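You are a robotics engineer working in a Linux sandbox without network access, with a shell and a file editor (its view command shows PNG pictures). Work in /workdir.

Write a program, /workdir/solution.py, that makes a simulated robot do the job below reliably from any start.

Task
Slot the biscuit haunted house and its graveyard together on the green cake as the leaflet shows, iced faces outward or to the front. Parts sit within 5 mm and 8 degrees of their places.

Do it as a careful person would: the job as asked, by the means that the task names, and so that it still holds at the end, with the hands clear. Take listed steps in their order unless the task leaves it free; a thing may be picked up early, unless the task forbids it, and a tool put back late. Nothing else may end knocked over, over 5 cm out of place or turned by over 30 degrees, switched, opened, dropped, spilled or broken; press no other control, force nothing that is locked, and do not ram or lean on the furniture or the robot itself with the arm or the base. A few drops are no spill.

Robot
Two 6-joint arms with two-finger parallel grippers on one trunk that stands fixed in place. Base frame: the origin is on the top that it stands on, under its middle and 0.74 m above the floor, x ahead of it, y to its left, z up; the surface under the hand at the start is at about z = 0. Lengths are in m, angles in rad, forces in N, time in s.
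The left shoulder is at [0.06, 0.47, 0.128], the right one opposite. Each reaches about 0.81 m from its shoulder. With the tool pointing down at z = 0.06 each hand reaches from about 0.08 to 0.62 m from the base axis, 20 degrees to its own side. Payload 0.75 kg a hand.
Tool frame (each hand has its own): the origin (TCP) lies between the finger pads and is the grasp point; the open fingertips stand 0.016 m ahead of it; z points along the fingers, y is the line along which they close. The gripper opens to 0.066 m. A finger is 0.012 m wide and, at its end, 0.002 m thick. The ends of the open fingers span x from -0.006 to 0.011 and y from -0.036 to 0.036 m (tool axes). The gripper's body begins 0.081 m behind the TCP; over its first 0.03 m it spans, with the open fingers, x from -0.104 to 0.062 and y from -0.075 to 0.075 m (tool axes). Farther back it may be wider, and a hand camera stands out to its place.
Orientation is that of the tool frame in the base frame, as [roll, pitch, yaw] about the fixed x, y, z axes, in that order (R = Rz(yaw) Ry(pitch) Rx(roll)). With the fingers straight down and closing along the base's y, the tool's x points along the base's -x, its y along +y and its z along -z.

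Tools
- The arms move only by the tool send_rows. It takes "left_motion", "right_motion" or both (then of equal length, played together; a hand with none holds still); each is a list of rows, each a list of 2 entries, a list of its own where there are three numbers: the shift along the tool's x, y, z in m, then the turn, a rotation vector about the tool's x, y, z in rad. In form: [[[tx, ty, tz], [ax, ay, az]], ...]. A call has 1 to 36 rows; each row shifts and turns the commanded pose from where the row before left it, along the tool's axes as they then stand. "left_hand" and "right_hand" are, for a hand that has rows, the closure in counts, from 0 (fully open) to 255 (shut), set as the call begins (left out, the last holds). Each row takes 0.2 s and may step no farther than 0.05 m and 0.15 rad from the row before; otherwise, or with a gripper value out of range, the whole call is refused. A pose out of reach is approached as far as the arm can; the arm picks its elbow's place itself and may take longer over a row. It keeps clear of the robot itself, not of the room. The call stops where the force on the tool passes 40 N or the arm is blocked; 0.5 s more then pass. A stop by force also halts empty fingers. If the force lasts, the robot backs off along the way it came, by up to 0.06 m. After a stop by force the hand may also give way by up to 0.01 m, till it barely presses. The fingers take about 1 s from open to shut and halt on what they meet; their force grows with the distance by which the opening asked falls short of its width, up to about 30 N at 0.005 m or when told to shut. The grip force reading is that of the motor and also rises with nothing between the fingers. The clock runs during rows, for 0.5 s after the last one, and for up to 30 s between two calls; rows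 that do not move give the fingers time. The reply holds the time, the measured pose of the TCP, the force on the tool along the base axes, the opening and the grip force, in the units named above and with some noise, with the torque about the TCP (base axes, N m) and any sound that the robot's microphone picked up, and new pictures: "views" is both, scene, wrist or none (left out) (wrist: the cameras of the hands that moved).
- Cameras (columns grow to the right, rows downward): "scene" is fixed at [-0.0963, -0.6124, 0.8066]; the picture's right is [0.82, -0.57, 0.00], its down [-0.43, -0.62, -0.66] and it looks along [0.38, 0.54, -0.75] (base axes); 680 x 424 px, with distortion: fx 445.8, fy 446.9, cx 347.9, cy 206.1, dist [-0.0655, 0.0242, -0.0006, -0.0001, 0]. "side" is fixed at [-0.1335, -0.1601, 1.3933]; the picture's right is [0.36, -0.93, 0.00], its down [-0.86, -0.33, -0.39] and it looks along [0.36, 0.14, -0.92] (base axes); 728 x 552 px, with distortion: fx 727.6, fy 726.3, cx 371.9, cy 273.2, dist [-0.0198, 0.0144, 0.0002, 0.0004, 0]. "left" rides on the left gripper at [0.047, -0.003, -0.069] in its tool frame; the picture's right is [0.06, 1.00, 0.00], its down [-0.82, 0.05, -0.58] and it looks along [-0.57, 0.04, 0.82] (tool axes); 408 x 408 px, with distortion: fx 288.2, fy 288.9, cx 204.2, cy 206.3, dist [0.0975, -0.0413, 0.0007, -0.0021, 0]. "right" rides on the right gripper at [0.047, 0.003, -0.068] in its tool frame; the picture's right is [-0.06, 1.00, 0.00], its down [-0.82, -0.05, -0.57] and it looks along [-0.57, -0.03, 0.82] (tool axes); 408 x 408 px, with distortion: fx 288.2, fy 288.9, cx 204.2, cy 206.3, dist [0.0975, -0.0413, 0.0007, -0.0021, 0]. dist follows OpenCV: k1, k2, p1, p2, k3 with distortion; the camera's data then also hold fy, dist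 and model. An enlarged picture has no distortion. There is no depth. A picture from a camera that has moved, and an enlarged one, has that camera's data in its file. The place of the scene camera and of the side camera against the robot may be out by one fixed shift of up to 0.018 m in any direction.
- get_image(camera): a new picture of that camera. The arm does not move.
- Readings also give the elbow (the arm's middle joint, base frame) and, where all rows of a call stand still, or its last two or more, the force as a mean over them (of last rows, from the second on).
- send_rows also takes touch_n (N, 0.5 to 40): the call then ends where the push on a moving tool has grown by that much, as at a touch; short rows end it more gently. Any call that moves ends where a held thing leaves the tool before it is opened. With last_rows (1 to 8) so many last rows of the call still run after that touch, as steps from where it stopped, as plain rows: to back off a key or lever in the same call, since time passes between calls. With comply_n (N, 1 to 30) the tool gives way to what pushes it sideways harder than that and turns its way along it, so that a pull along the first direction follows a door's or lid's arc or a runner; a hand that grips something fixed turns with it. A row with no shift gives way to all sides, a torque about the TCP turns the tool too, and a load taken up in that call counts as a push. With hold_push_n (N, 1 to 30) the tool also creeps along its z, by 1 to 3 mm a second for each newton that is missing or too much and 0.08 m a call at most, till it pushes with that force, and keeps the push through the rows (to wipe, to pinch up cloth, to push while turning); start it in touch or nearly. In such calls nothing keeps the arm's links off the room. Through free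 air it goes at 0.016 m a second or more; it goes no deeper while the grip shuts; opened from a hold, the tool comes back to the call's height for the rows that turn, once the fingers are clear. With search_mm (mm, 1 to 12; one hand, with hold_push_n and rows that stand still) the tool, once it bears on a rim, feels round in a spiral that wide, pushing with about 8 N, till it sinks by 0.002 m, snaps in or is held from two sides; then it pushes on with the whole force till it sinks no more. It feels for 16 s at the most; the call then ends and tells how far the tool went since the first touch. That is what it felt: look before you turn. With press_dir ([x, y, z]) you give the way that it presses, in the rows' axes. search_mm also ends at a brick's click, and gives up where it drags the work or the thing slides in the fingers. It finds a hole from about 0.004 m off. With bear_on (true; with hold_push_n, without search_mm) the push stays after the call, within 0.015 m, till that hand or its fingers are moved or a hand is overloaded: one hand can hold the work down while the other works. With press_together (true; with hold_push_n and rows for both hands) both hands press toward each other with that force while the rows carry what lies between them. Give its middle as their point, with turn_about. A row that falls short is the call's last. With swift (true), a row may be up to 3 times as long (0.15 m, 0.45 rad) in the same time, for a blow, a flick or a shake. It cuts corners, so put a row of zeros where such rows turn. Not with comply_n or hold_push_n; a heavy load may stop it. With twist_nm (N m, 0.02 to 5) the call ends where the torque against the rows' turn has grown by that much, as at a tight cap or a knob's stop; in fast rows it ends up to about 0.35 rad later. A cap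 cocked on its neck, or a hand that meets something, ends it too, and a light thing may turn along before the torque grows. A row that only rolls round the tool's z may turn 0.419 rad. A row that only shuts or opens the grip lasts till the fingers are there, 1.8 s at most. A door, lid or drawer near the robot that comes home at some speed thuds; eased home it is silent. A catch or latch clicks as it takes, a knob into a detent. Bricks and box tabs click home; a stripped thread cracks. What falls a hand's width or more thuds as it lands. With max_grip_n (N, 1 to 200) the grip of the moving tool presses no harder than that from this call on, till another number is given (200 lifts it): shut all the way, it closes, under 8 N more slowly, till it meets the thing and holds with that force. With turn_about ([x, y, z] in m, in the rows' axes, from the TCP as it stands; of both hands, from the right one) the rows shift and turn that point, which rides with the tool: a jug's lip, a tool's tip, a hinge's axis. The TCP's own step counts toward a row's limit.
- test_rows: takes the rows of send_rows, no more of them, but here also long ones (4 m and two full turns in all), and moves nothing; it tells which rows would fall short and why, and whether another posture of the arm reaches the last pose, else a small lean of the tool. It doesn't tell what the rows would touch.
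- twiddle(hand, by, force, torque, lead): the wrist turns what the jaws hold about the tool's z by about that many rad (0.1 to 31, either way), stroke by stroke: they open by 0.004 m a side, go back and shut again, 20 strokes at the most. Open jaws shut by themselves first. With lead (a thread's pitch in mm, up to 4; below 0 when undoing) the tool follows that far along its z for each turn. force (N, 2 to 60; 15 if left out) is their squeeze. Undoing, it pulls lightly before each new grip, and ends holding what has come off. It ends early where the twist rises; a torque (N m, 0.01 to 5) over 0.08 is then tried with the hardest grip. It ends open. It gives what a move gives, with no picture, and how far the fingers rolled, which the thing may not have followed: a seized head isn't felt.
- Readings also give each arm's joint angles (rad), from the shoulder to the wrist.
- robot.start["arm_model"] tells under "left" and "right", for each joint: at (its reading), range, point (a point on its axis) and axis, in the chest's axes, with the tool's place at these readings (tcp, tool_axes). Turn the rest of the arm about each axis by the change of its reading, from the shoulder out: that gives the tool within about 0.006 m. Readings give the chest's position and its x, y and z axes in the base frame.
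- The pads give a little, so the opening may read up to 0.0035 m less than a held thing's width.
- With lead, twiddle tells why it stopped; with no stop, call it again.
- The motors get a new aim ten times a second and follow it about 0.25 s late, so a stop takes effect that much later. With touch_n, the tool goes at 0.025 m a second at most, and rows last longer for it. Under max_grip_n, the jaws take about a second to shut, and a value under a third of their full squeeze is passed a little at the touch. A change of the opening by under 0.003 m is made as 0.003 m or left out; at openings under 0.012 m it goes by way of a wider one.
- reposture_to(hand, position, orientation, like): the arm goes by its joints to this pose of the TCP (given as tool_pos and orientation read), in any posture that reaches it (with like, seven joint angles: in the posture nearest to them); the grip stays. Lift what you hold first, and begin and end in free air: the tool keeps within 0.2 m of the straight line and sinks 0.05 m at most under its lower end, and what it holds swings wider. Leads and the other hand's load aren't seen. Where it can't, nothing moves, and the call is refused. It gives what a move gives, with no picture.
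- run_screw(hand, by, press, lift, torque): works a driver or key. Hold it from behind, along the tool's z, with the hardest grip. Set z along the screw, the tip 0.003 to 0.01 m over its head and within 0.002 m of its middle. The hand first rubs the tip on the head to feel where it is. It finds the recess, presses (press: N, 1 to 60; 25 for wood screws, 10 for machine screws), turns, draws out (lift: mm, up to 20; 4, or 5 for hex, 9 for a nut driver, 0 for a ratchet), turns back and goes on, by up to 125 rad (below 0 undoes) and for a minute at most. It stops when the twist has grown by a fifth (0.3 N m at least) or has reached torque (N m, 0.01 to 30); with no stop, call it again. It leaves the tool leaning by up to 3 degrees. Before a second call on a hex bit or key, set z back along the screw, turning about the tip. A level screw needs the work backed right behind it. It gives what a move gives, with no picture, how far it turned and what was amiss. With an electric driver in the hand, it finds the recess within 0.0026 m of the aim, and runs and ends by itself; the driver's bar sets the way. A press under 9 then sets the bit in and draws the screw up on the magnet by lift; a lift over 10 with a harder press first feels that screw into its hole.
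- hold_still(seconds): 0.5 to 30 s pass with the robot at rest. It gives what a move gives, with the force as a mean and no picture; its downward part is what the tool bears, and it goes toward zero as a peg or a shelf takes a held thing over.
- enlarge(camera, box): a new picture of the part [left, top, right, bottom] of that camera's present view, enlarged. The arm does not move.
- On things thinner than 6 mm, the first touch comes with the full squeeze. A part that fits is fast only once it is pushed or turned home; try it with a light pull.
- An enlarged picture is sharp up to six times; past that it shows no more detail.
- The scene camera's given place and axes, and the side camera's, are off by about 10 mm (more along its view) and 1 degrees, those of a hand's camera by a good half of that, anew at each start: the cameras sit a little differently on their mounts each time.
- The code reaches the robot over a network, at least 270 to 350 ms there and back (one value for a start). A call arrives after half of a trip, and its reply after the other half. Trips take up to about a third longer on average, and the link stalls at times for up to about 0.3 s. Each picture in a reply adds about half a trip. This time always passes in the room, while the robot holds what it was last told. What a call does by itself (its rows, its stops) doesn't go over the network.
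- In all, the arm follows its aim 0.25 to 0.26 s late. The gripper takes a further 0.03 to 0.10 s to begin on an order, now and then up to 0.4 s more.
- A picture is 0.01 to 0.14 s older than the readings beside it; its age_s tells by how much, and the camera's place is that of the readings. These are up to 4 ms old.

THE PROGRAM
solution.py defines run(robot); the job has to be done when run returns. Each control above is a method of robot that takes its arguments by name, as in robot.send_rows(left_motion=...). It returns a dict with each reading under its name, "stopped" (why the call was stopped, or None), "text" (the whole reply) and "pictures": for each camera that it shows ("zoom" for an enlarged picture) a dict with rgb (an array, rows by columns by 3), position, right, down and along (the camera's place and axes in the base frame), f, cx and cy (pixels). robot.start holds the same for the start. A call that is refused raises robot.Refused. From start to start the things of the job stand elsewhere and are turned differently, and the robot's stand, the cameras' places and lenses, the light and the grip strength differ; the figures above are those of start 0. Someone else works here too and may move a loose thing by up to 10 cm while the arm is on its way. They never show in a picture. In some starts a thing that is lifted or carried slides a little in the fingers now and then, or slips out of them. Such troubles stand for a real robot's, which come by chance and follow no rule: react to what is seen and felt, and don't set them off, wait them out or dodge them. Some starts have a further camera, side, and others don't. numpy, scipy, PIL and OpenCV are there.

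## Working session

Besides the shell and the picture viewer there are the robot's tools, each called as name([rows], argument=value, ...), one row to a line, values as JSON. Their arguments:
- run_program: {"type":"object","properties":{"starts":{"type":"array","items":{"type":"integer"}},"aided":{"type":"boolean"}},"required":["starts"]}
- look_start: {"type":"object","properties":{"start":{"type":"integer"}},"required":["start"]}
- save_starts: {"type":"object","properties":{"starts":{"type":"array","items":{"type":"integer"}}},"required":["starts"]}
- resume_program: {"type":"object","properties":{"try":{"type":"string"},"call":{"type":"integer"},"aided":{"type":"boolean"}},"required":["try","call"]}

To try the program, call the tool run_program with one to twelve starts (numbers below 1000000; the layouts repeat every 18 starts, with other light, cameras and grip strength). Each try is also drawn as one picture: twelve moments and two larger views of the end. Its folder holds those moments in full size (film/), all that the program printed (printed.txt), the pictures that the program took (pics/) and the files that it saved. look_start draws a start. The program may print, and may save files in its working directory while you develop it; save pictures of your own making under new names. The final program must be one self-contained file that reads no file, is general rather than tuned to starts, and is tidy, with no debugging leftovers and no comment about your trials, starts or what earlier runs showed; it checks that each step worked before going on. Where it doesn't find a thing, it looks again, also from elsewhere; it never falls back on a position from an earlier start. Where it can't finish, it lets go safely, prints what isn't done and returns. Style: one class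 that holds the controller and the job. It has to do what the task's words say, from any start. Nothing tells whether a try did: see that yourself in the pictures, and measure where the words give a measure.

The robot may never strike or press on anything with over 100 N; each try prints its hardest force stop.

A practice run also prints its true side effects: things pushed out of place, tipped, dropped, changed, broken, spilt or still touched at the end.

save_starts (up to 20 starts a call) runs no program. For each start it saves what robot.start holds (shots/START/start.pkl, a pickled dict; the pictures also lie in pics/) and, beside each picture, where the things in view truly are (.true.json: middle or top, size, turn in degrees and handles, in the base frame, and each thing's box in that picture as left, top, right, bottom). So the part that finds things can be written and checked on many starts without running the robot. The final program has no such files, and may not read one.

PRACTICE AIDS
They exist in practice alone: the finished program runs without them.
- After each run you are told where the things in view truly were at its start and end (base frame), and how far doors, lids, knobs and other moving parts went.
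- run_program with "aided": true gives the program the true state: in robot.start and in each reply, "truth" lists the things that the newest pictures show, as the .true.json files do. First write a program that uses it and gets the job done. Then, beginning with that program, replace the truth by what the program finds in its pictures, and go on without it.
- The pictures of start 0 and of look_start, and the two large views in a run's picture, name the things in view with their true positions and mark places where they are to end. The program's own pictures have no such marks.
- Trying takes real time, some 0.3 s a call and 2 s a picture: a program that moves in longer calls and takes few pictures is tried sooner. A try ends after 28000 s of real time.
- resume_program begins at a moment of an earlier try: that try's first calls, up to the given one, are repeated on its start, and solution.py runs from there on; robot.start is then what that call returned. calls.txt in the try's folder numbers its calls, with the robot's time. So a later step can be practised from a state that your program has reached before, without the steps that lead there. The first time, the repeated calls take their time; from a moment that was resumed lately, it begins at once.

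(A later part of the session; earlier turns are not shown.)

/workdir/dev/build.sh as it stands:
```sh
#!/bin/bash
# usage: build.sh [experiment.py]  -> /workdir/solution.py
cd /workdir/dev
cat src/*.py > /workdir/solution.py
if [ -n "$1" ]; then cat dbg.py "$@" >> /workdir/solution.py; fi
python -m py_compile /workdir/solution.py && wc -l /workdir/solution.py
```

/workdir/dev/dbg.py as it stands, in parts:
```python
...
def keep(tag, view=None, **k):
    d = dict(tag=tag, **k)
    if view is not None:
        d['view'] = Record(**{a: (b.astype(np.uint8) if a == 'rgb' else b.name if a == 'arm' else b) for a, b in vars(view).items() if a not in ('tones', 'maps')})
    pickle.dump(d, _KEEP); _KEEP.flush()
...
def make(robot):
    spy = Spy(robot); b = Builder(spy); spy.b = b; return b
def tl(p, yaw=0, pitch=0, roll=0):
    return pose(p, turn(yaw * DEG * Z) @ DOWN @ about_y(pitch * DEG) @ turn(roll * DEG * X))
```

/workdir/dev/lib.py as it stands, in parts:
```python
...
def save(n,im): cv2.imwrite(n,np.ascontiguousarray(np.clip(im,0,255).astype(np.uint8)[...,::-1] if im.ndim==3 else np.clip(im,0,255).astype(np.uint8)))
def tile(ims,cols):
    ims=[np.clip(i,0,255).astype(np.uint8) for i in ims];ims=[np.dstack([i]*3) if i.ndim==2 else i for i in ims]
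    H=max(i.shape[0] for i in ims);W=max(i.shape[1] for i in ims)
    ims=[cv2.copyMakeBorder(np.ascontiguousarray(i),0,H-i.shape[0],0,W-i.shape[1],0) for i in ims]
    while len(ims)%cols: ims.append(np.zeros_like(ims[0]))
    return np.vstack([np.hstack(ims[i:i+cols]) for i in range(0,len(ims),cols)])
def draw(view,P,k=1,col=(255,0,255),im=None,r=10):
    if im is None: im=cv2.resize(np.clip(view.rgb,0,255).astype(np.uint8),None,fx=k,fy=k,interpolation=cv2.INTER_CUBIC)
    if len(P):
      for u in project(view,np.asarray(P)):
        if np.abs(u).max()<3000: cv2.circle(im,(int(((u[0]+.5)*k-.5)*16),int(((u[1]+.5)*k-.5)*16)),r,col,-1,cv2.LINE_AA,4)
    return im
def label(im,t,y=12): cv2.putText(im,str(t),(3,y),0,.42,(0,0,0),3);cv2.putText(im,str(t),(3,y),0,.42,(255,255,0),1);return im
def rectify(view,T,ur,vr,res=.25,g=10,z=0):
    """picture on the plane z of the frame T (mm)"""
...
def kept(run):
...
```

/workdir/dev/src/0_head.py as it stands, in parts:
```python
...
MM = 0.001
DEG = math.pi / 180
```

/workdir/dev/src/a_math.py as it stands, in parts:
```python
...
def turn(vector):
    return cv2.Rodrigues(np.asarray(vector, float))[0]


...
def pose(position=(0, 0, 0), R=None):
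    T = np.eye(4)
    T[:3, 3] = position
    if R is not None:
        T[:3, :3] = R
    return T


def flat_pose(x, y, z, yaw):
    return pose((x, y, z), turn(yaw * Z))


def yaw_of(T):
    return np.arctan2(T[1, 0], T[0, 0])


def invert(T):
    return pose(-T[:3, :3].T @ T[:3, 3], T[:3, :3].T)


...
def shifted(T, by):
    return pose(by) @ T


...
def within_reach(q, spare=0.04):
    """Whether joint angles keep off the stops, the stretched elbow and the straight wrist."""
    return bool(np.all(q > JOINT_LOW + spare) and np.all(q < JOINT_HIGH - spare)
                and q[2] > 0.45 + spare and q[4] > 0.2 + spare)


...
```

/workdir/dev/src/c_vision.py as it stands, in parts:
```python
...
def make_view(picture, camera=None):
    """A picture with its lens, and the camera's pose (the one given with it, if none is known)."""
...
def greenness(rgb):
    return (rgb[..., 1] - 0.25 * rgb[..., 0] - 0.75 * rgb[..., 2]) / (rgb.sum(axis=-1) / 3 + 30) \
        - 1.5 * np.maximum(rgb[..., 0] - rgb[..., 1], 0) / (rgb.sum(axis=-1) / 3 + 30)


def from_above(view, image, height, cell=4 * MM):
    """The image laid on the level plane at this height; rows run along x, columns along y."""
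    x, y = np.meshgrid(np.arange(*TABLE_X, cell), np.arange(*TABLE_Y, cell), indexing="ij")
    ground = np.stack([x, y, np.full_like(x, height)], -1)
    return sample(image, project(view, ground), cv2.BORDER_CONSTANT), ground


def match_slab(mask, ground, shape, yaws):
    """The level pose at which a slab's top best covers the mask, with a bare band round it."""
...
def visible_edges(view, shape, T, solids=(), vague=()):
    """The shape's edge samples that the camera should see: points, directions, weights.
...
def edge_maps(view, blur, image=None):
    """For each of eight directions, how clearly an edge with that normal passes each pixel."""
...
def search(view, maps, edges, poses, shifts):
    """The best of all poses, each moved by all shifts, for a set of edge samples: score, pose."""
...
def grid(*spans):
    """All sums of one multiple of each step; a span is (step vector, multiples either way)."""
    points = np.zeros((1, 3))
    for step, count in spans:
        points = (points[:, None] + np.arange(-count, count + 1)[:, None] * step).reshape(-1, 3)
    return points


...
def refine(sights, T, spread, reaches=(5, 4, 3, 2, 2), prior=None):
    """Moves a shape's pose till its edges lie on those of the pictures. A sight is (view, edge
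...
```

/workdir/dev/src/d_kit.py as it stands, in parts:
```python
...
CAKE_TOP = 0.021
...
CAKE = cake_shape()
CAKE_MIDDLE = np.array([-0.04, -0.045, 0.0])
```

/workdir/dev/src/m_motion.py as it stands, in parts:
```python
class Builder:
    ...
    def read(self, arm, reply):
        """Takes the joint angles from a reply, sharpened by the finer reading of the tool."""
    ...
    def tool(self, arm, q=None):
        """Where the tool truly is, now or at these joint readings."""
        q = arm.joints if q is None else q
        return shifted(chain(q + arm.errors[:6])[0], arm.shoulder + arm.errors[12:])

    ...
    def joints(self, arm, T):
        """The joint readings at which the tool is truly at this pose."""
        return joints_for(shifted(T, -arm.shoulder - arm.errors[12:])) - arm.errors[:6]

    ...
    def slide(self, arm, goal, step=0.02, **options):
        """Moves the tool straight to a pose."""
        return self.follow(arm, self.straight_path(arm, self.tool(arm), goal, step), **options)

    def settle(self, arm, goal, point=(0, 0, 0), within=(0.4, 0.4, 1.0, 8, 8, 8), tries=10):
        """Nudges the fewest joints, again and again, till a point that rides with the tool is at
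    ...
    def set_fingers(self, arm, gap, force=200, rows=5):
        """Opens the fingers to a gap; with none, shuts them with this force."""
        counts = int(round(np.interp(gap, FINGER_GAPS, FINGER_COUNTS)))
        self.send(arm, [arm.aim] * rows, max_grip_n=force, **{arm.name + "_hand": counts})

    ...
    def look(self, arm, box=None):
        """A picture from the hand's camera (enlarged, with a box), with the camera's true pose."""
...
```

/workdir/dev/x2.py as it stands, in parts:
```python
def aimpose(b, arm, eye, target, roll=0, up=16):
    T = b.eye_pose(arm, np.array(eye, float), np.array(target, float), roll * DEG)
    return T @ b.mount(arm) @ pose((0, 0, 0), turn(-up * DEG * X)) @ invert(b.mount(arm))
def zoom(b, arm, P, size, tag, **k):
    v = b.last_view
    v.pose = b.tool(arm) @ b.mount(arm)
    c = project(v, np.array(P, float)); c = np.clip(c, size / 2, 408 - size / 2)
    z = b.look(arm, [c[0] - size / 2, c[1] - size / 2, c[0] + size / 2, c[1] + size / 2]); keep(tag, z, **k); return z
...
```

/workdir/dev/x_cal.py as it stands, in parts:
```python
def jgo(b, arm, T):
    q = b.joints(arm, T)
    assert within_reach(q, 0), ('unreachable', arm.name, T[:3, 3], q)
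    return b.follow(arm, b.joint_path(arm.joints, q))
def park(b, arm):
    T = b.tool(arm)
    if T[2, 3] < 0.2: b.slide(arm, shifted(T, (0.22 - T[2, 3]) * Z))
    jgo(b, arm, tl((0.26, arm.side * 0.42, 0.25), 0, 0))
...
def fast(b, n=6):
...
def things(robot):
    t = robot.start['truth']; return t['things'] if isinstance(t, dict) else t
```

```bash
cd /workdir/runs; grep -v "errors\|miss\|cake" 011_start0/log.txt | sed -n '1,200p' | awk '$1>=96 && $1<=160' | cut -c1-120; grep grip 011_start0/log.txt | grep -o "'[a-z][^']*'" | sort | uniq -c | sort -rn | head -20;  cd ../dev;  python -c "
import pickle;print(pickle.load(open('cals/0.3781_-0.0963.pkl','rb')))"
```

```text
96 grip ghost biscuit [0.211, 0.257, 0.041] 9 [(0.0031, 12.9, ["left joints allow a turn about the tool's z of: [2.269, 
100 stop left stopped in row 10 (left hand): the arm was blocked (upper arm on something outside); the commanded pose is
101 settle left 0 [-1.39  4.42 -1.18  6.51  6.35  6.59]
102 settle left 1 [ 0.17  2.44 -0.26  4.35  0.06  4.82]
103 settle left 2 [ 0.1   1.26 -0.29 -1.42 -0.17  6.44]
104 settle left 3 [-0.27  0.12 -0.32  1.08 -0.03 -2.14]
108 grip gravestone biscuit [0.214, 0.445, 0.035] 3 [(0.0059, 3.5, ["left joints allow a turn about the tool's z of: [1.
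112 stop left stopped in row 6 (left hand): the arm was blocked (upper arm on something outside); the commanded pose is 
113 settle left 0 [-0.76  1.13  0.42  1.46  1.57 -0.18]
114 settle left 1 [-0.32 -0.06  0.33 -0.44 -2.59 -0.43]
118 grip gravestone biscuit [0.213, 0.383, 0.035] 10.5 [(0.0031, 13.0, ["left joints allow a turn about the tool's z of:
120 stop left stopped in row 12 (left hand): the arm was blocked (upper arm on something outside); the commanded pose is
122 stop left stopped in row 3 (left hand): the arm was blocked (upper arm on something outside); the commanded pose is 
123 settle left 0 [ 1.11  0.81  0.01  2.86 -1.61  3.72]
124 settle left 1 [-0.33 -0.24  0.12  3.61  0.81 -3.13]
128 grip gravestone biscuit [0.212, 0.321, 0.035] 5 [(0.0027, 7.0, ["left joints allow a turn about the tool's z of: [2.
130 stop left stopped in row 12 (left hand): the arm was blocked (upper arm on something outside); the commanded pose is
134 settle right 0 [-1.69 -1.72 -0.13 -2.55  4.26  0.65]
135 settle right 1 [-0.32 -0.53 -0.11  2.49 -1.64 -0.23]
139 grip plain gingerbread gable [0.45, -0.32, 0.078] 7.5 [(0.0039, 11.0, ["right joints allow a turn about the tool's z
144 settle right 0 [ -4.48  -3.36  -8.86 -18.96  30.68   5.63]
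145 settle right 1 [ 2.09  0.49 -0.32  0.27 -3.95 -2.74]
146 settle right 2 [ 0.4   1.23  2.77  4.13 -4.42  1.87]
147 settle right 3 [  2.84   0.7    2.59   6.18 -12.61  -3.43]
148 settle right 4 [ 0.32  0.9   2.01  2.76 -4.02  3.64]
149 settle right 5 [ 0.95 -0.26  1.77  4.45 -0.97 -7.02]
150 settle right 6 [ 0.23 -0.3   1.09 -0.41  0.22 -1.09]
151 settle right 7 [ 1.21  0.82 -0.33  1.13 -2.43  2.69]
152 settle right 8 [ 0.28 -0.41 -0.6  -5.18  2.53  2.54]
156 grip bat biscuit [0.285, -0.32, 0.041] 6 [(0.0062, 6.3, ["right joints allow a turn about the tool's z of: [4.014, -
     24 'stops so far: 5'
      8 's z of: [4.189, -1.745]", '
      8 's z of: [4.014, -1.92]", '
      4 'stops so far: 4'
      4 'stops so far: 2'
      4 'stops so far: 1'
      4 's z of: [3.84, -2.094]", '
      4 's z of: [3.665, -2.443]", '
      4 's z of: [2.094, -3.84]", '
      4 's z of: [1.92, -4.014]", '
      4 's z of: [1.571, -4.363]", '
      2 's z of: [1.745, -4.189]"]), (0.0059, 4.4, ["left joints allow a turn about the tool'
      1 's z of: [2.269, -3.665]"]), (0.0031, 13.1, ["left joints allow a turn about the tool'
      1 's z of: [2.269, -3.665]"]), (0.0031, 13.0, ["left joints allow a turn about the tool'
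      1 's z of: [2.094, -3.84]"]), (0.0035, 12.9, ["left joints allow a turn about the tool'
      1 's z of: [2.094, -3.84]"]), (0.0035, 12.8, ["left joints allow a turn about the tool'
      1 's z of: [1.92, -4.014]"]), (0.0023, 18.4, ["left joints allow a turn about the tool'
      1 's z of: [1.92, -4.014]"]), (0.0023, 18.0, ["left joints allow a turn about the tool'
      1 's z of: [1.571, -4.363]"]), (0.0035, 7.4, ["left joints allow a turn about the tool'
      1 's z of: [1.571, -4.363]"]), (0.0035, 7.1, ["left joints allow a turn about the tool'
(array([-0.01222506,  0.00470556, -0.00550203,  0.03779643,  0.02307882,
       -0.01193245,  0.00077678,  0.00351229, -0.00422737, -0.00437857,
       -0.00211279, -0.00160719, -0.00016681, -0.00097264, -0.00041827]), array([-4.44958344e-03, -2.25836776e-04, -1.39746694e-04, -6.72011309e-03,
        3.63072875e-02,  9.34850120e-03,  1.87951578e-03,  3.92875702e-04,
       -1.15586160e-03, -1.30238044e-03, -5.20373074e-03, -3.71621857e-03,
        1.66809652e-04,  9.72638101e-04,  5.13598059e-05]), array([[ 0.99999559,  0.00296979,  0.        ,  0.37732652],
       [-0.00296979,  0.99999559,  0.        ,  0.04388105],
       [ 0.        ,  0.        ,  1.        ,  0.02136691],
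       [ 0.        ,  0.        ,  0.        ,  1.        ]]))
```

View /workdir/runs/011_start0/film.png

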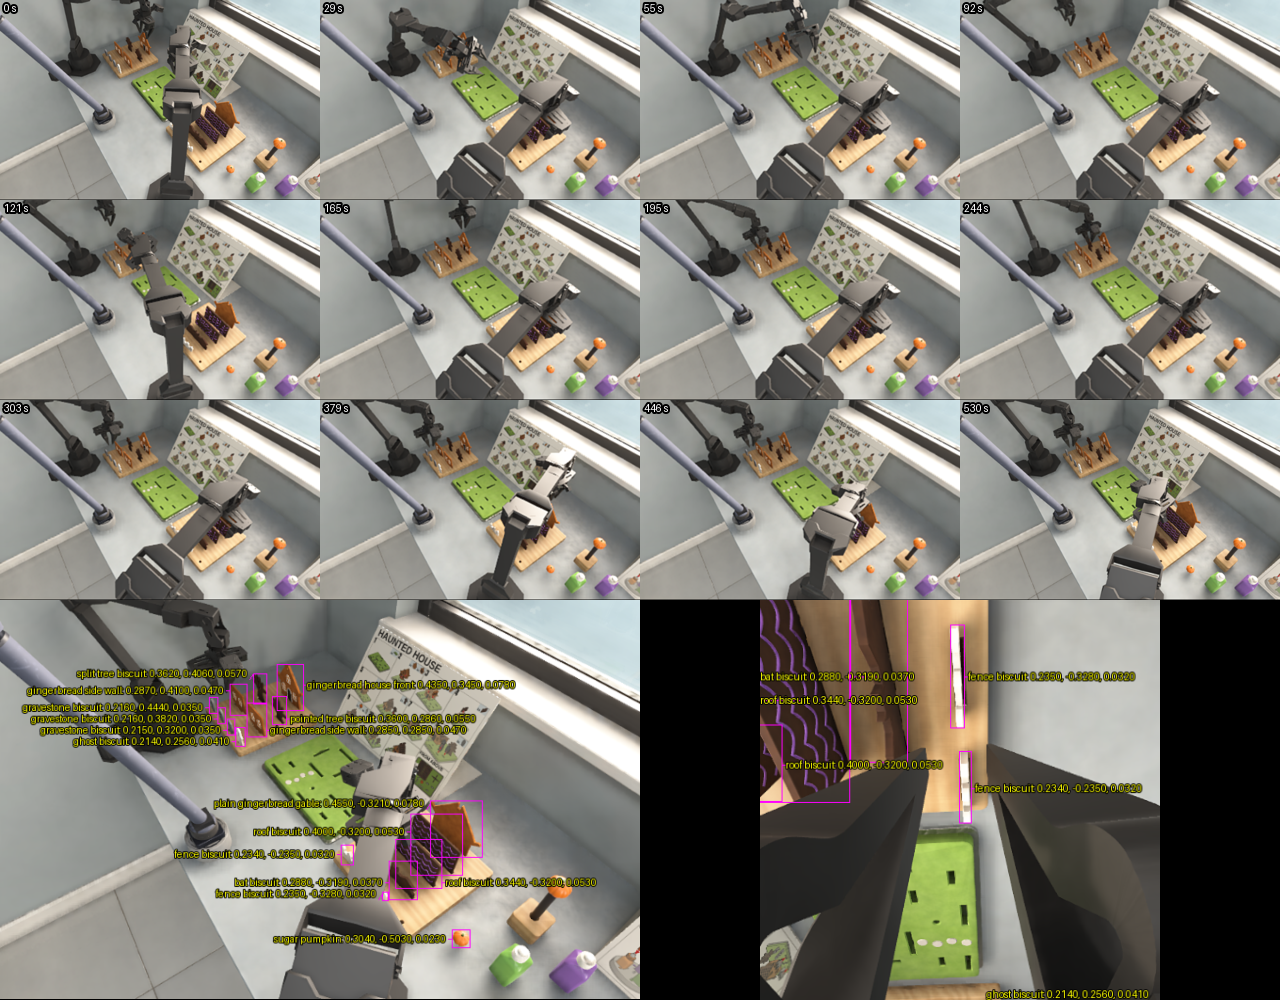

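```bash
cd /workdir; grep "stop left" runs/011_start0/log.txt | head -2 | cut -c1-600; cat > solution.py <<'EOF'
import cv2,numpy as np
def run(robot):
    print(robot.start['text'])
    a=robot.enlarge(camera='scene',box=[60,0,380,200])['pictures']['zoom']['rgb']
    b=robot.enlarge(camera='side',box=[0,120,400,552])['pictures']['zoom']['rgb']
    cv2.imwrite('a.png',a[...,::-1]);cv2.imwrite('b.png',b[...,::-1])
EOF
```

```text
100 stop left stopped in row 10 (left hand): the arm was blocked (upper arm on something outside); the commanded pose is now the measured one n: [-0.0, 0.0, 0.1282]
112 stop left stopped in row 6 (left hand): the arm was blocked (upper arm on something outside); the commanded pose is now the measured one N
```

resume_program(try="011_start0", call=100)

```text
start 0: the program ran to its end; ended at 305 s after 2 calls; force stops 0; side effects: hh trunk broken; picture: runs/012_start0/film.png
truly, at the start (base frame, m): gingerbread house front middle [0.432, 0.345, 0.078], turned -91.0 degrees; gingerbread side wall middle [0.283, 0.41, 0.047], turned -91.0 degrees; gingerbread side wall middle [0.281, 0.286, 0.047], turned -91.0 degrees; split tree biscuit middle [0.358, 0.406, 0.057], turned -91.0 degrees; pointed tree biscuit middle [0.356, 0.286, 0.055], turned -91.0 degrees; ghost biscuit middle [0.211, 0.257, 0.041], turned -91.0 degrees; gravestone biscuit middle [0.214, 0.445, 0.035], turned -91.0 degrees; gravestone biscuit middle [0.213, 0.383, 0.035], turned -91.0 degrees; gravestone biscuit middle [0.212, 0.321, 0.035], turned -91.0 degrees; plain gingerbread gable middle [0.45, -0.32, 0.078], turned -90.0 degrees; bat biscuit middle [0.285, -0.32, 0.041], turned -90.0 degrees; roof biscuit middle [0.34, -0.32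, 0.053], turned -90.0 degrees; roof biscuit middle [0.395, -0.32, 0.053], turned -90.0 degrees; sugar pumpkin middle [0.304, -0.503, 0.023], turned -19.0 degrees; fence biscuit middle [0.23, -0.235, 0.032], turned -90.0 degrees; fence biscuit middle [0.23, -0.328, 0.032], turned -90.0 degrees
truly, at the end (base frame, m): gingerbread house front middle [0.434, 0.345, 0.078], turned -91.0 degrees; gingerbread side wall middle [0.286, 0.41, 0.047], turned -91.0 degrees; gingerbread side wall middle [0.284, 0.285, 0.047], turned -91.0 degrees; split tree biscuit middle [0.361, 0.407, 0.057], turned -91.0 degrees; pointed tree biscuit middle [0.359, 0.286, 0.055], turned -91.0 degrees; ghost biscuit middle [0.213, 0.256, 0.041], turned -91.0 degrees; gravestone biscuit middle [0.215, 0.444, 0.035], turned -91.0 degrees; gravestone biscuit middle [0.214, 0.382, 0.035], turned -91.0 degrees; gravestone biscuit middle [0.213, 0.32, 0.035], turned -91.0 degrees; plain gingerbread gable middle [0.45, -0.32, 0.078], turned -90.0 degrees; bat biscuit middle [0.285, -0.32, 0.041], turned -90.0 degrees; roof biscuit middle [0.34, -0.32, 0.053], turned -90.0 degrees; roof biscuit middle [0.395, -0.32, 0.053], turned -90.0 degrees; sugar pumpkin middle [0.304, -0.503, 0.023], turned -19.0 degrees; fence biscuit middle [0.23, -0.235, 0.032], turned -90.0 degrees; fence biscuit middle [0.23, -0.328, 0.032], turned -90.0 degrees
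time: 303.4
left_tool_pos: [0.2136, 0.3248, 0.175]
left_orientation: [-3.084, 0.005, 1.562]
left_force: [-1.3, 7.1, -4.4]
left_ft_torque: [-0.08, 0.04, -0.04]
left_finger_gap: 0.0203
left_grasp_force: 0.1
left_joint angles: [0.717, -0.449, 0.0, 2.187, 0.042, 1.445, -0.869]
left_elbow: [0.0021, 0.5201, 0.4239]
right_tool_pos: [0.2658, -0.419, 0.253]
right_orientation: [3.119, 0.038, -3.127]
right_force: [-0.4, -0.3, -0.4]
right_ft_torque: [0.02, 0.02, 0.0]
right_finger_gap: 0.0659
right_grasp_force: 0.1
right_joint angles: [0.229, -0.511, 0.0, 1.969, 0.014, 1.641, 0.215]
right_elbow: [-0.032, -0.491, 0.4189]
left joints allow a turn about the tool's z of: [2.094, -3.84]
the left upper arm leant on something, up to 36 N
chest position: [-0.0, 0.0, 0.1282]
chest axes: [[1.0, 0.0001, 0.0001], [-0.0001, 1.0, 0.0001], [-0.0001, -0.0001, 1.0]]
hardest press of base, trunk or arm so far: 32 N
stops so far: 1
stopped in row 10 (left hand): the arm was blocked (upper arm on something outside); the commanded pose is now the measured one
```

```bash
cd /workdir/dev; python -c "
from lib import *
save('/tmp/a.png',tile([cv2.imread(f'../runs/012_start0/{n}.png')[...,::-1] for n in 'ab'],2))"
```

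```text
(no output)
```

View /tmp/a.png

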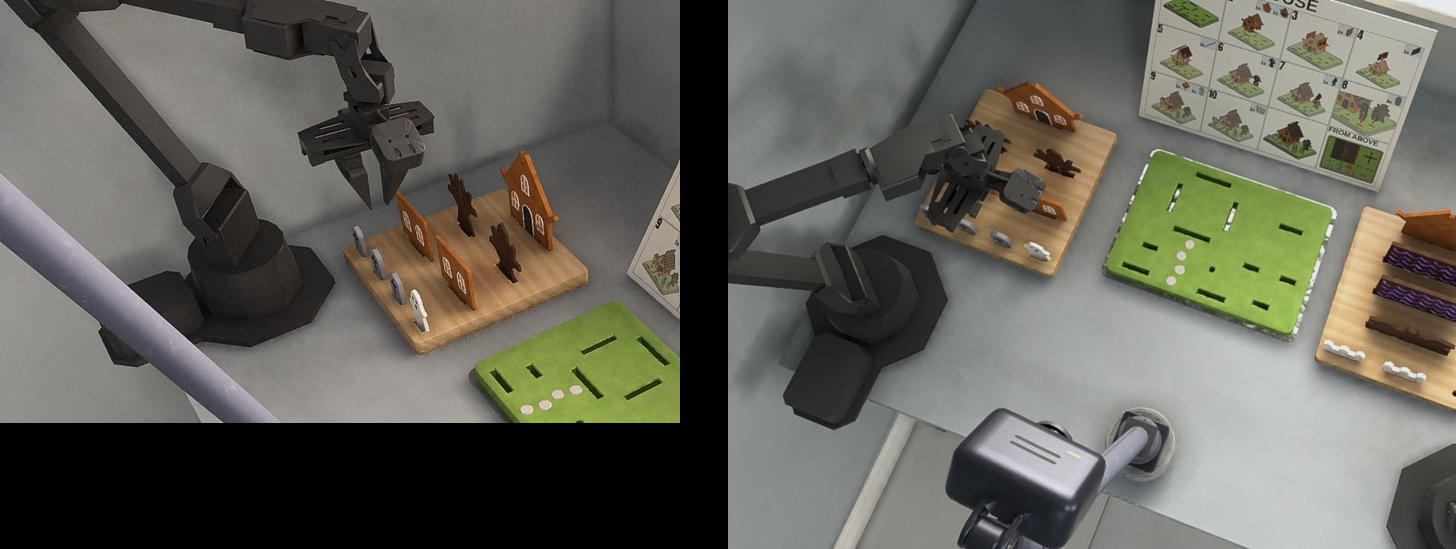

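```bash
cd /workdir/dev; cat > /tmp/t.py <<'EOF'
import sys;sys.path.insert(0,'/workdir/dev')
from lib import *
ims=[];out={}
for s in range(18):
    st=pickle.load(open(f'/workdir/shots/{s}/start.pkl','rb'))
    for c in ('scene','side'):
        v=make_view(st['pictures'][c])
        m,g=from_above(v,(greenness(v.rgb)>.22).astype(np.float32),CAKE_TOP)
        sc,T=match_slab(m,g,CAKE,np.arange(-30,31,3)*DEG)
        about=pose(CAKE_MIDDLE);green=np.clip(greenness(v.rgb),0,.4)
        _,T=search(v,edge_maps(v,.8,green),visible_edges(v,CAKE,T),[T@about@flat_pose(0,0,0,y*DEG)@invert(about) for y in np.arange(-4,4.1,1)],grid((2*MM*X,10),(2*MM*Y,10)))
        for _ in range(2):
            f=refine([(v,visible_edges(v,CAKE,T))],T,[.01,.01,.01,.01,.01,.03],(2,2,1.5,1.5));T=f.pose
        out[s,c]=(v,T)
    ims.append(label(rectify(v,T@flat_pose(0,0,0,-math.pi/2),(-750,500),(-480,480),3.3,0,-21),f'{s} {f.support:.2f} {T[:2,3]*1e3} {yaw_of(T)/DEG:.1f}'))
    im=ims[-1]
    for y in(450,500,550,600): x=int((750-y)/3.3);im[::4,x]=(255,0,255)
    for x in(100,200,300,400): im[int((480-x)/3.3),::4]=(0,255,255)
pickle.dump(out,open('fixed.pkl','wb'))
save('/tmp/a.png',tile(ims,4))
EOF
python /tmp/t.py
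```

```text
(no output)
```

View /tmp/a.png

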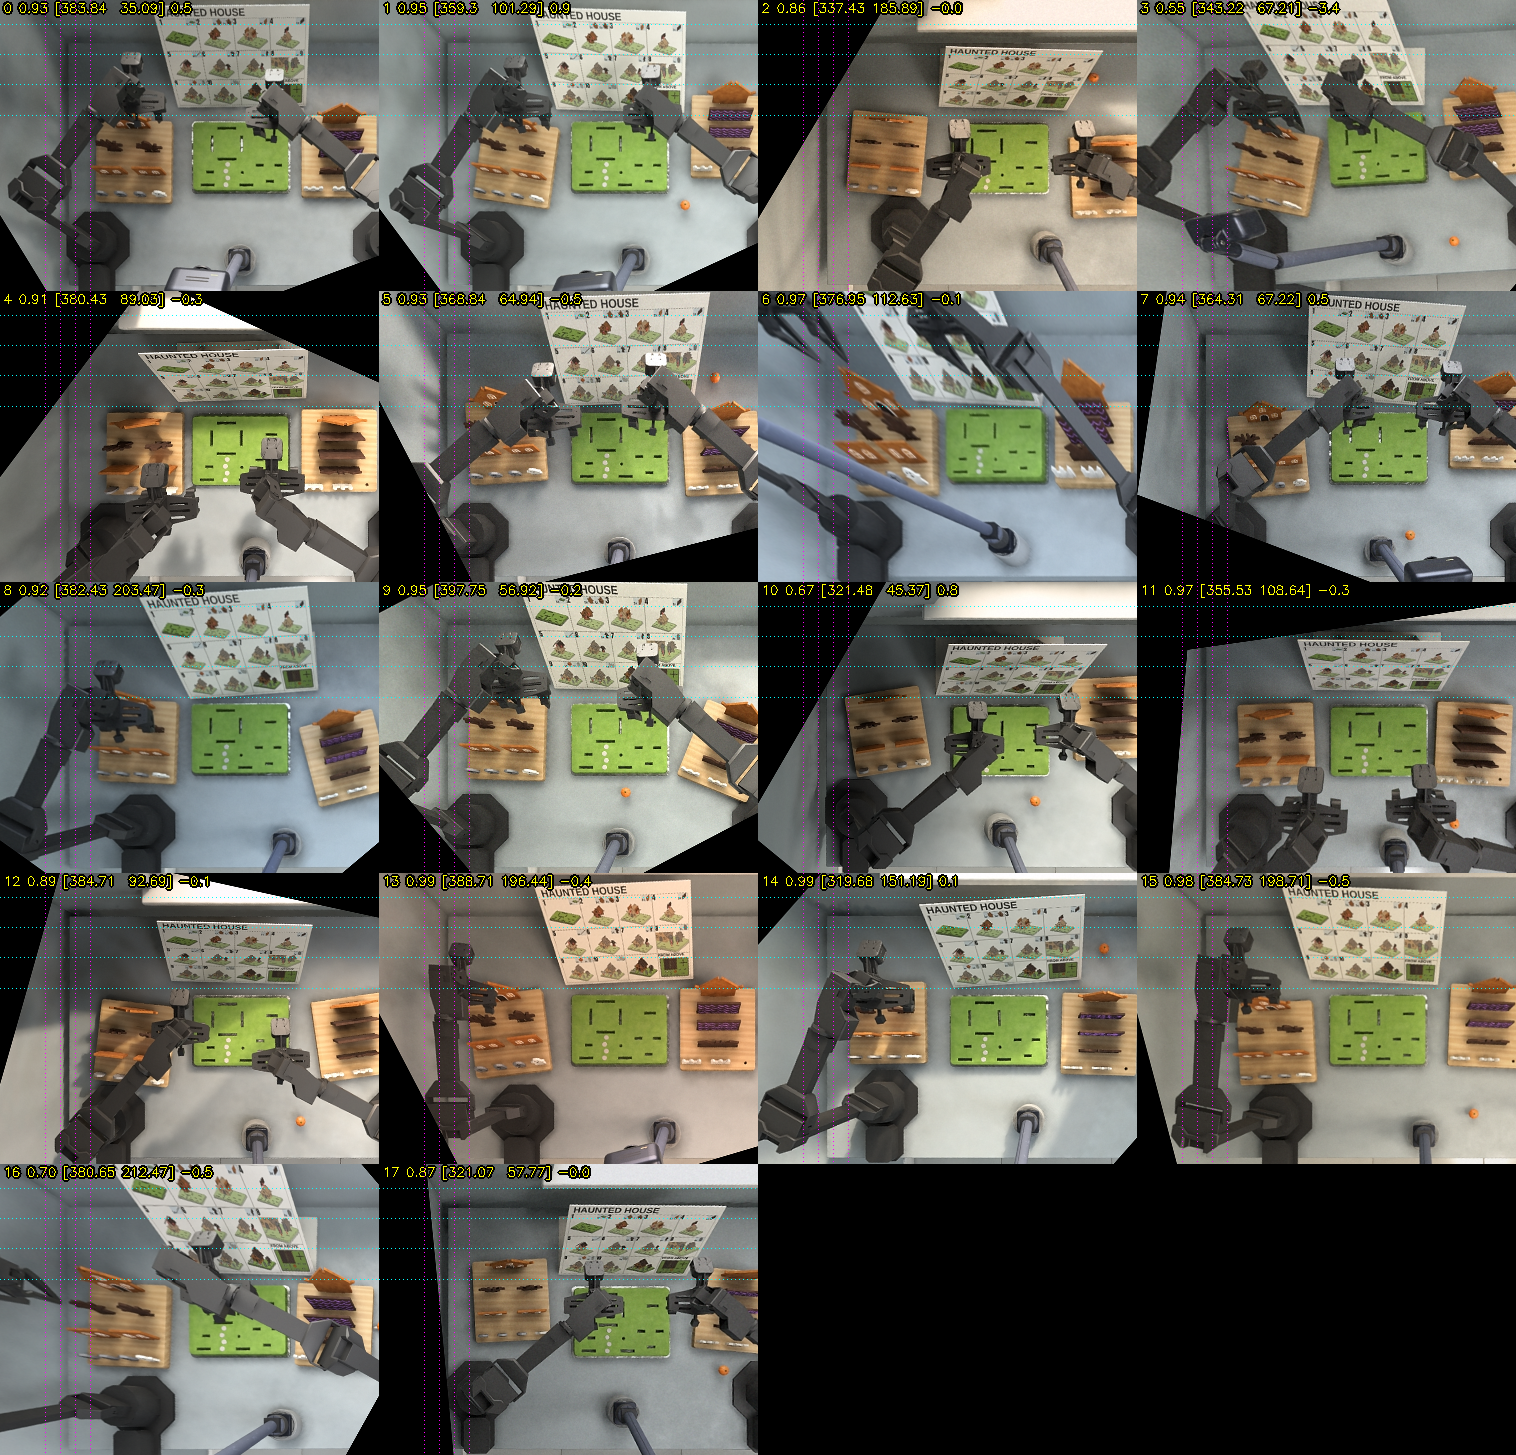

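```bash
cd /workdir/dev; cat > /tmp/t.py <<'EOF'
import sys;sys.path.insert(0,'/workdir/dev')
from lib import *
F=pickle.load(open('fixed.pkl','rb'));ims=[]
for s in (3,6,16):
    for c in('scene','side'):
        v,T=F[s,c];im=draw(v,[[0,0,z] for z in np.arange(0,1,.05)],1,r=20);im=draw(v,[[0,y,.4] for y in np.arange(0,.6,.05)],1,(0,255,0),im,r=20)
        ims.append(label(im,f'{s} {c} {v.pose[:3,3]}'))
save('/tmp/a.png',tile(ims,2))
for s in range(18): print(s,F[s,'side'][0].pose[:3,3])
EOF
python /tmp/t.py
```

```text
0 [-0.13 -0.16  1.39]
1 [-0.14 -0.16  1.36]
2 [0.41 0.43 1.42]
3 [-0.41 -0.71  1.52]
4 [ 0.63 -0.14  1.04]
5 [ 0.05 -0.06  1.02]
6 [-0.76 -0.9   1.1 ]
7 [-0.16  0.22  1.38]
8 [ 0.05 -0.17  1.1 ]
9 [ 0.04 -0.17  1.05]
10 [0.52 0.39 1.38]
11 [0.6  0.12 0.99]
12 [0.46 0.04 1.42]
13 [-0.13 -0.09  1.44]
14 [ 0.17 -0.08  1.14]
15 [0.12 0.03 1.15]
16 [ 0.   -0.4   0.87]
17 [0.25 0.37 1.4 ]
```

View /tmp/a.png

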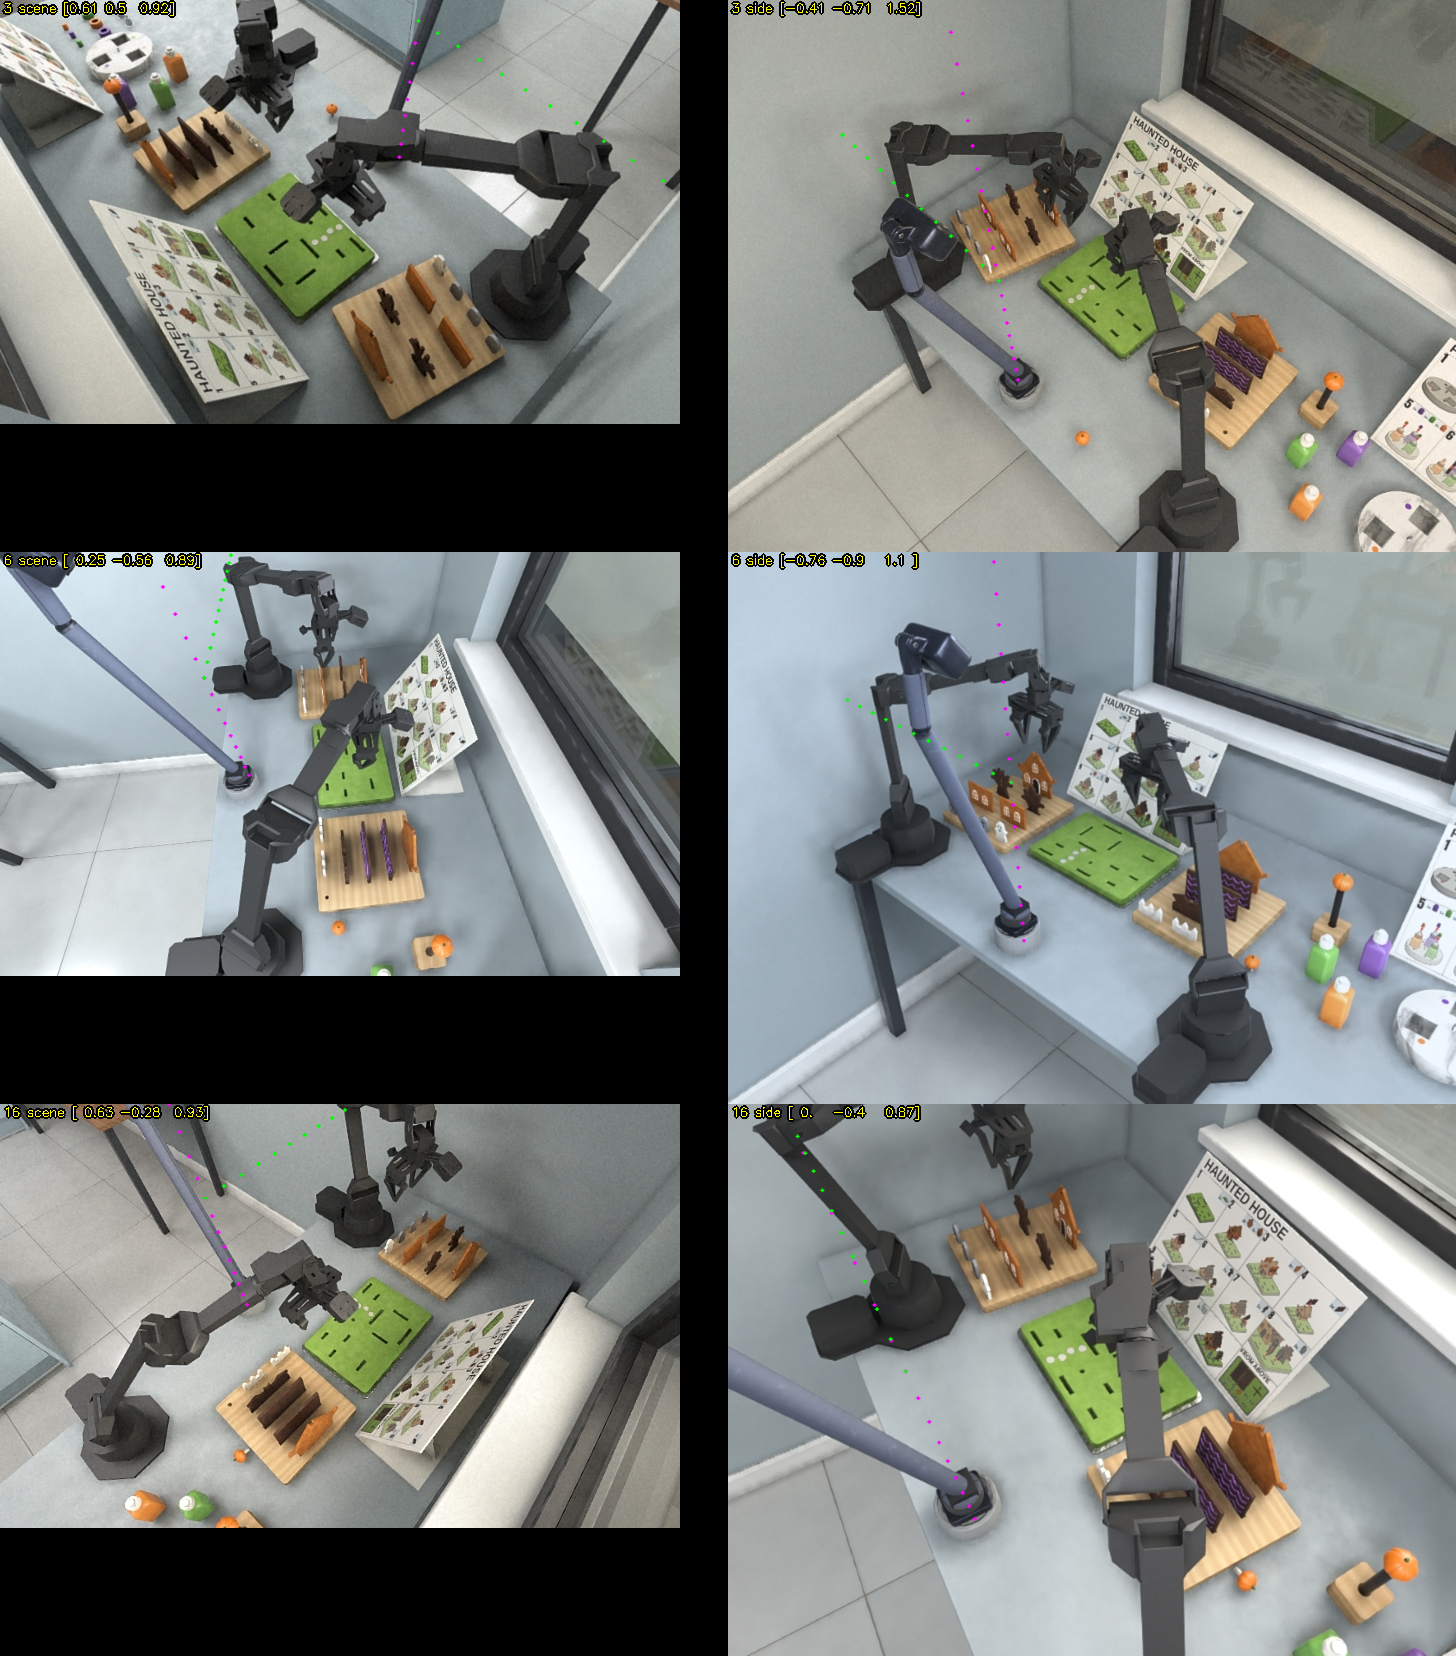

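```bash
cd /workdir/dev
python - <<'EOF'
s=open('x2.py').read()
a=s.index('def run(robot)')
open('x_util.py','w').write(s[:a])
EOF
cat > x4.py <<'EOF'
def run(robot):
    b = make(robot); fast(b); truth = things(robot)
    for arm, c in ((b.left, (.33, .345, .02)), (b.right, (.345, -.32, .02))):
        c = np.array(c)
        for off in ((-.12, -.2 * arm.side, .24), (-.05, -.02 * arm.side, .3), (-.17, -.05 * arm.side, .24), (.0, -.2 * arm.side, .22)):
            for roll in (0, 30, -30, 60, -60, 90, -90):
                O = aimpose(b, arm, c + off, c, roll, 12); q = b.joints(arm, O)
                if within_reach(q) and q[1] > -.45: break
            else: continue
            jgo(b, arm, O); keep('rack', b.look(arm), side=arm.side)
        park(b, arm)
    holder, obs, s = b.right, b.left, -1
    spot = np.array([.3, -.09, .29]); b.last_view = make_view(robot.start['pictures'][obs.name])
    jgo(b, obs, aimpose(b, obs, spot + (0, .25, -.03), spot + (0, 0, -.04)))
    done = set()
    for t in truth:
        c = np.array(t['centre']) - (.004, 0, 0)
        if c[1] * s < 0 or t['name'] in done: continue
        done.add(t['name']); top = t['centre'][2] + t['size'][2] / 2
        deep = .012 if 'gable' in t['name'] else .006 if 'bat' in t['name'] else -.002 if 'roof' in t['name'] else .002 if 'pump' in t['name'] else .008
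        G = tl((c[0], c[1], top - deep), t['yaw'] + 180 if 'pump' not in t['name'] else 0); op = .05 if 'pump' in t['name'] else .022
        b.set_fingers(holder, op)
        jgo(b, holder, shifted(G, (.27 - G[2, 3]) * Z)); b.slide(holder, shifted(G, .04 * Z)); b.settle(holder, shifted(G, .04 * Z), within=(1, 1, 2, 10, 10, 10))
        keep('above', b.look(holder), name=t['name'], truth=t)
        b.slide(holder, G, step=.01); b.settle(holder, G, within=(1, 1, 1, 10, 10, 10))
        b.set_fingers(holder, 0, force=3, rows=3); G = b.tool(holder)
        b.note('grip', t['name'], holder.gap, b.robot.last[holder.name + '_grasp_force'])
        b.slide(holder, shifted(G, .025 * Z), step=.006); b.slide(holder, shifted(G, (.28 - G[2, 3]) * Z))
        keep('own', b.look(holder), name=t['name'], tool=b.tool(holder))
        jgo(b, holder, tl(spot, 0))
        b.note('carried', holder.gap)
        zoom(b, obs, spot + (0, 0, deep - t['size'][2] / 2), max(90, max(t['size']) * 1150 + 50), 'part', name=t['name'], tool=b.tool(holder), grasp=G, truth=t)
        keep('own', b.look(holder), name=t['name'], tool=b.tool(holder))
        if 'roof' in t['name'] or 'gable' in t['name']:
            for p, r in ((25, 0), (-25, 0), (0, 30), (0, -30), (0, 0)):
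                jgo(b, holder, tl(spot + (0, -.02, 0), 0, p, r)); b.note('tilted', p, r, holder.gap)
                keep('tilt', b.look(holder), name=t['name'], tool=b.tool(holder)); keep('tilt', b.look(obs), name=t['name'], tool=b.tool(holder))
        jgo(b, holder, shifted(G, (.28 - G[2, 3]) * Z)); b.slide(holder, shifted(G, .02 * Z))
        b.settle(holder, shifted(G, .02 * Z), (0, 0, top - deep))
        b.slide(holder, shifted(G, .004 * Z), step=.004)
        b.note('back', (b.tool(holder)[:3, 3] - G[:3, 3]) * 1e3, b.robot.last[holder.name + '_force'])
        b.set_fingers(holder, op); b.slide(holder, shifted(G, .04 * Z), step=.01); b.slide(holder, shifted(G, (.27 - G[2, 3]) * Z))
EOF
./build.sh x_cal.py x_util.py x4.py
cat > /tmp/t.py <<'EOF'
import sys;sys.path.insert(0,'/workdir/dev')
from lib import *
K=kept('010_start0');ims=[]
for d in K:
    if d['tag']!='part': continue
    t=d['truth'];h=t['size'][2]*1e3;w=t['size'][0]*1e3
    P=pose((t['centre'][0]-.004,t['centre'][1],.006),turn((t['yaw']+90)*DEG*Z)@np.array([[0,0,-1],[-1,0,0],[0,1,0.]]))
    G=invert(d['grasp'])@P;G[1,3]=0
    ims.append(rectify(d['view'],d['tool']@G,(-w/2-8,w/2+8),(-8,h+8),.2 if w<100 else .22,10,3.5))
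save('/tmp/a.png',np.vstack([tile([np.hstack([tile([ims[0]],1)[:730],cv2.copyMakeBorder(ims[1],0,730-ims[1].shape[0],0,277,0)])],1)[:,:1580],cv2.copyMakeBorder(np.hstack([cv2.copyMakeBorder(i,0,600-i.shape[0],0,0,0) for i in ims[2:]]),0,0,0,200,0)[:,:1580]]))
EOF
python /tmp/t.py
```

```text
865 /workdir/solution.py
```

run_program(starts=[0], aided=true)

```text
start 0: the program crashed; ended at 120 s after 37 calls; force stops 0; side effects: hh back is still touched; picture: runs/013_start0/film.png
truly, at the start (base frame, m): gingerbread house front middle [0.432, 0.345, 0.078], turned -91.0 degrees; gingerbread side wall middle [0.283, 0.41, 0.047], turned -91.0 degrees; gingerbread side wall middle [0.281, 0.286, 0.047], turned -91.0 degrees; split tree biscuit middle [0.358, 0.406, 0.057], turned -91.0 degrees; pointed tree biscuit middle [0.356, 0.286, 0.055], turned -91.0 degrees; ghost biscuit middle [0.211, 0.257, 0.041], turned -91.0 degrees; gravestone biscuit middle [0.214, 0.445, 0.035], turned -91.0 degrees; gravestone biscuit middle [0.213, 0.383, 0.035], turned -91.0 degrees; gravestone biscuit middle [0.212, 0.321, 0.035], turned -91.0 degrees; plain gingerbread gable middle [0.45, -0.32, 0.078], turned -90.0 degrees; bat biscuit middle [0.285, -0.32, 0.041], turned -90.0 degrees; roof biscuit middle [0.34, -0.32, 0.053], turned -90.0 degrees; roof biscuit middle [0.395, -0.32, 0.053], turned -90.0 degrees; sugar pumpkin middle [0.304, -0.503, 0.023], turned -19.0 degrees; fence biscuit middle [0.23, -0.235, 0.032], turned -90.0 degrees; fence biscuit middle [0.23, -0.328, 0.032], turned -90.0 degrees
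truly, at the end (base frame, m): gingerbread house front middle [0.432, 0.345, 0.078], turned -91.0 degrees; gingerbread side wall middle [0.283, 0.41, 0.047], turned -91.0 degrees; gingerbread side wall middle [0.281, 0.286, 0.047], turned -91.0 degrees; split tree biscuit middle [0.358, 0.406, 0.057], turned -91.0 degrees; pointed tree biscuit middle [0.356, 0.286, 0.055], turned -91.0 degrees; ghost biscuit middle [0.211, 0.257, 0.041], turned -91.0 degrees; gravestone biscuit middle [0.214, 0.445, 0.035], turned -91.0 degrees; gravestone biscuit middle [0.213, 0.383, 0.035], turned -91.0 degrees; gravestone biscuit middle [0.212, 0.321, 0.035], turned -91.0 degrees; plain gingerbread gable middle [0.303, -0.088, 0.23], turned -180.0 degrees; bat biscuit middle [0.285, -0.32, 0.041], turned -90.0 degrees; roof biscuit middle [0.34, -0.32, 0.053], turned -90.0 degrees; roof biscuit middle [0.395, -0.32, 0.053], turned -90.0 degrees; sugar pumpkin middle [0.304, -0.503, 0.023], turned -19.0 degrees; fence biscuit middle [0.23, -0.235, 0.032], turned -90.0 degrees; fence biscuit middle [0.23, -0.328, 0.032], turned -90.0 degrees
Traceback (most recent call last):
  File "solution.py", line 859, in run
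    jgo(b, holder, tl(spot + (0, -.02, 0), 0, p, r)); b.note('tilted', p, r, holder.gap)
    ~~~^^^^^^^^^^^^^^^^^^^^^^^^^^^^^^^^^^^^^^^^^^^^^
  File "solution.py", line 763, in jgo
    assert within_reach(q, 0), ('unreachable', arm.name, T[:3, 3], q)
           ~~~~~~~~~~~~^^^^^^
AssertionError: ('unreachable', 'right', array([ 0.3 , -0.11,  0.29]), array([0.84, 0.55, 0.61, 0.42, 2.2 , 1.04]))
```

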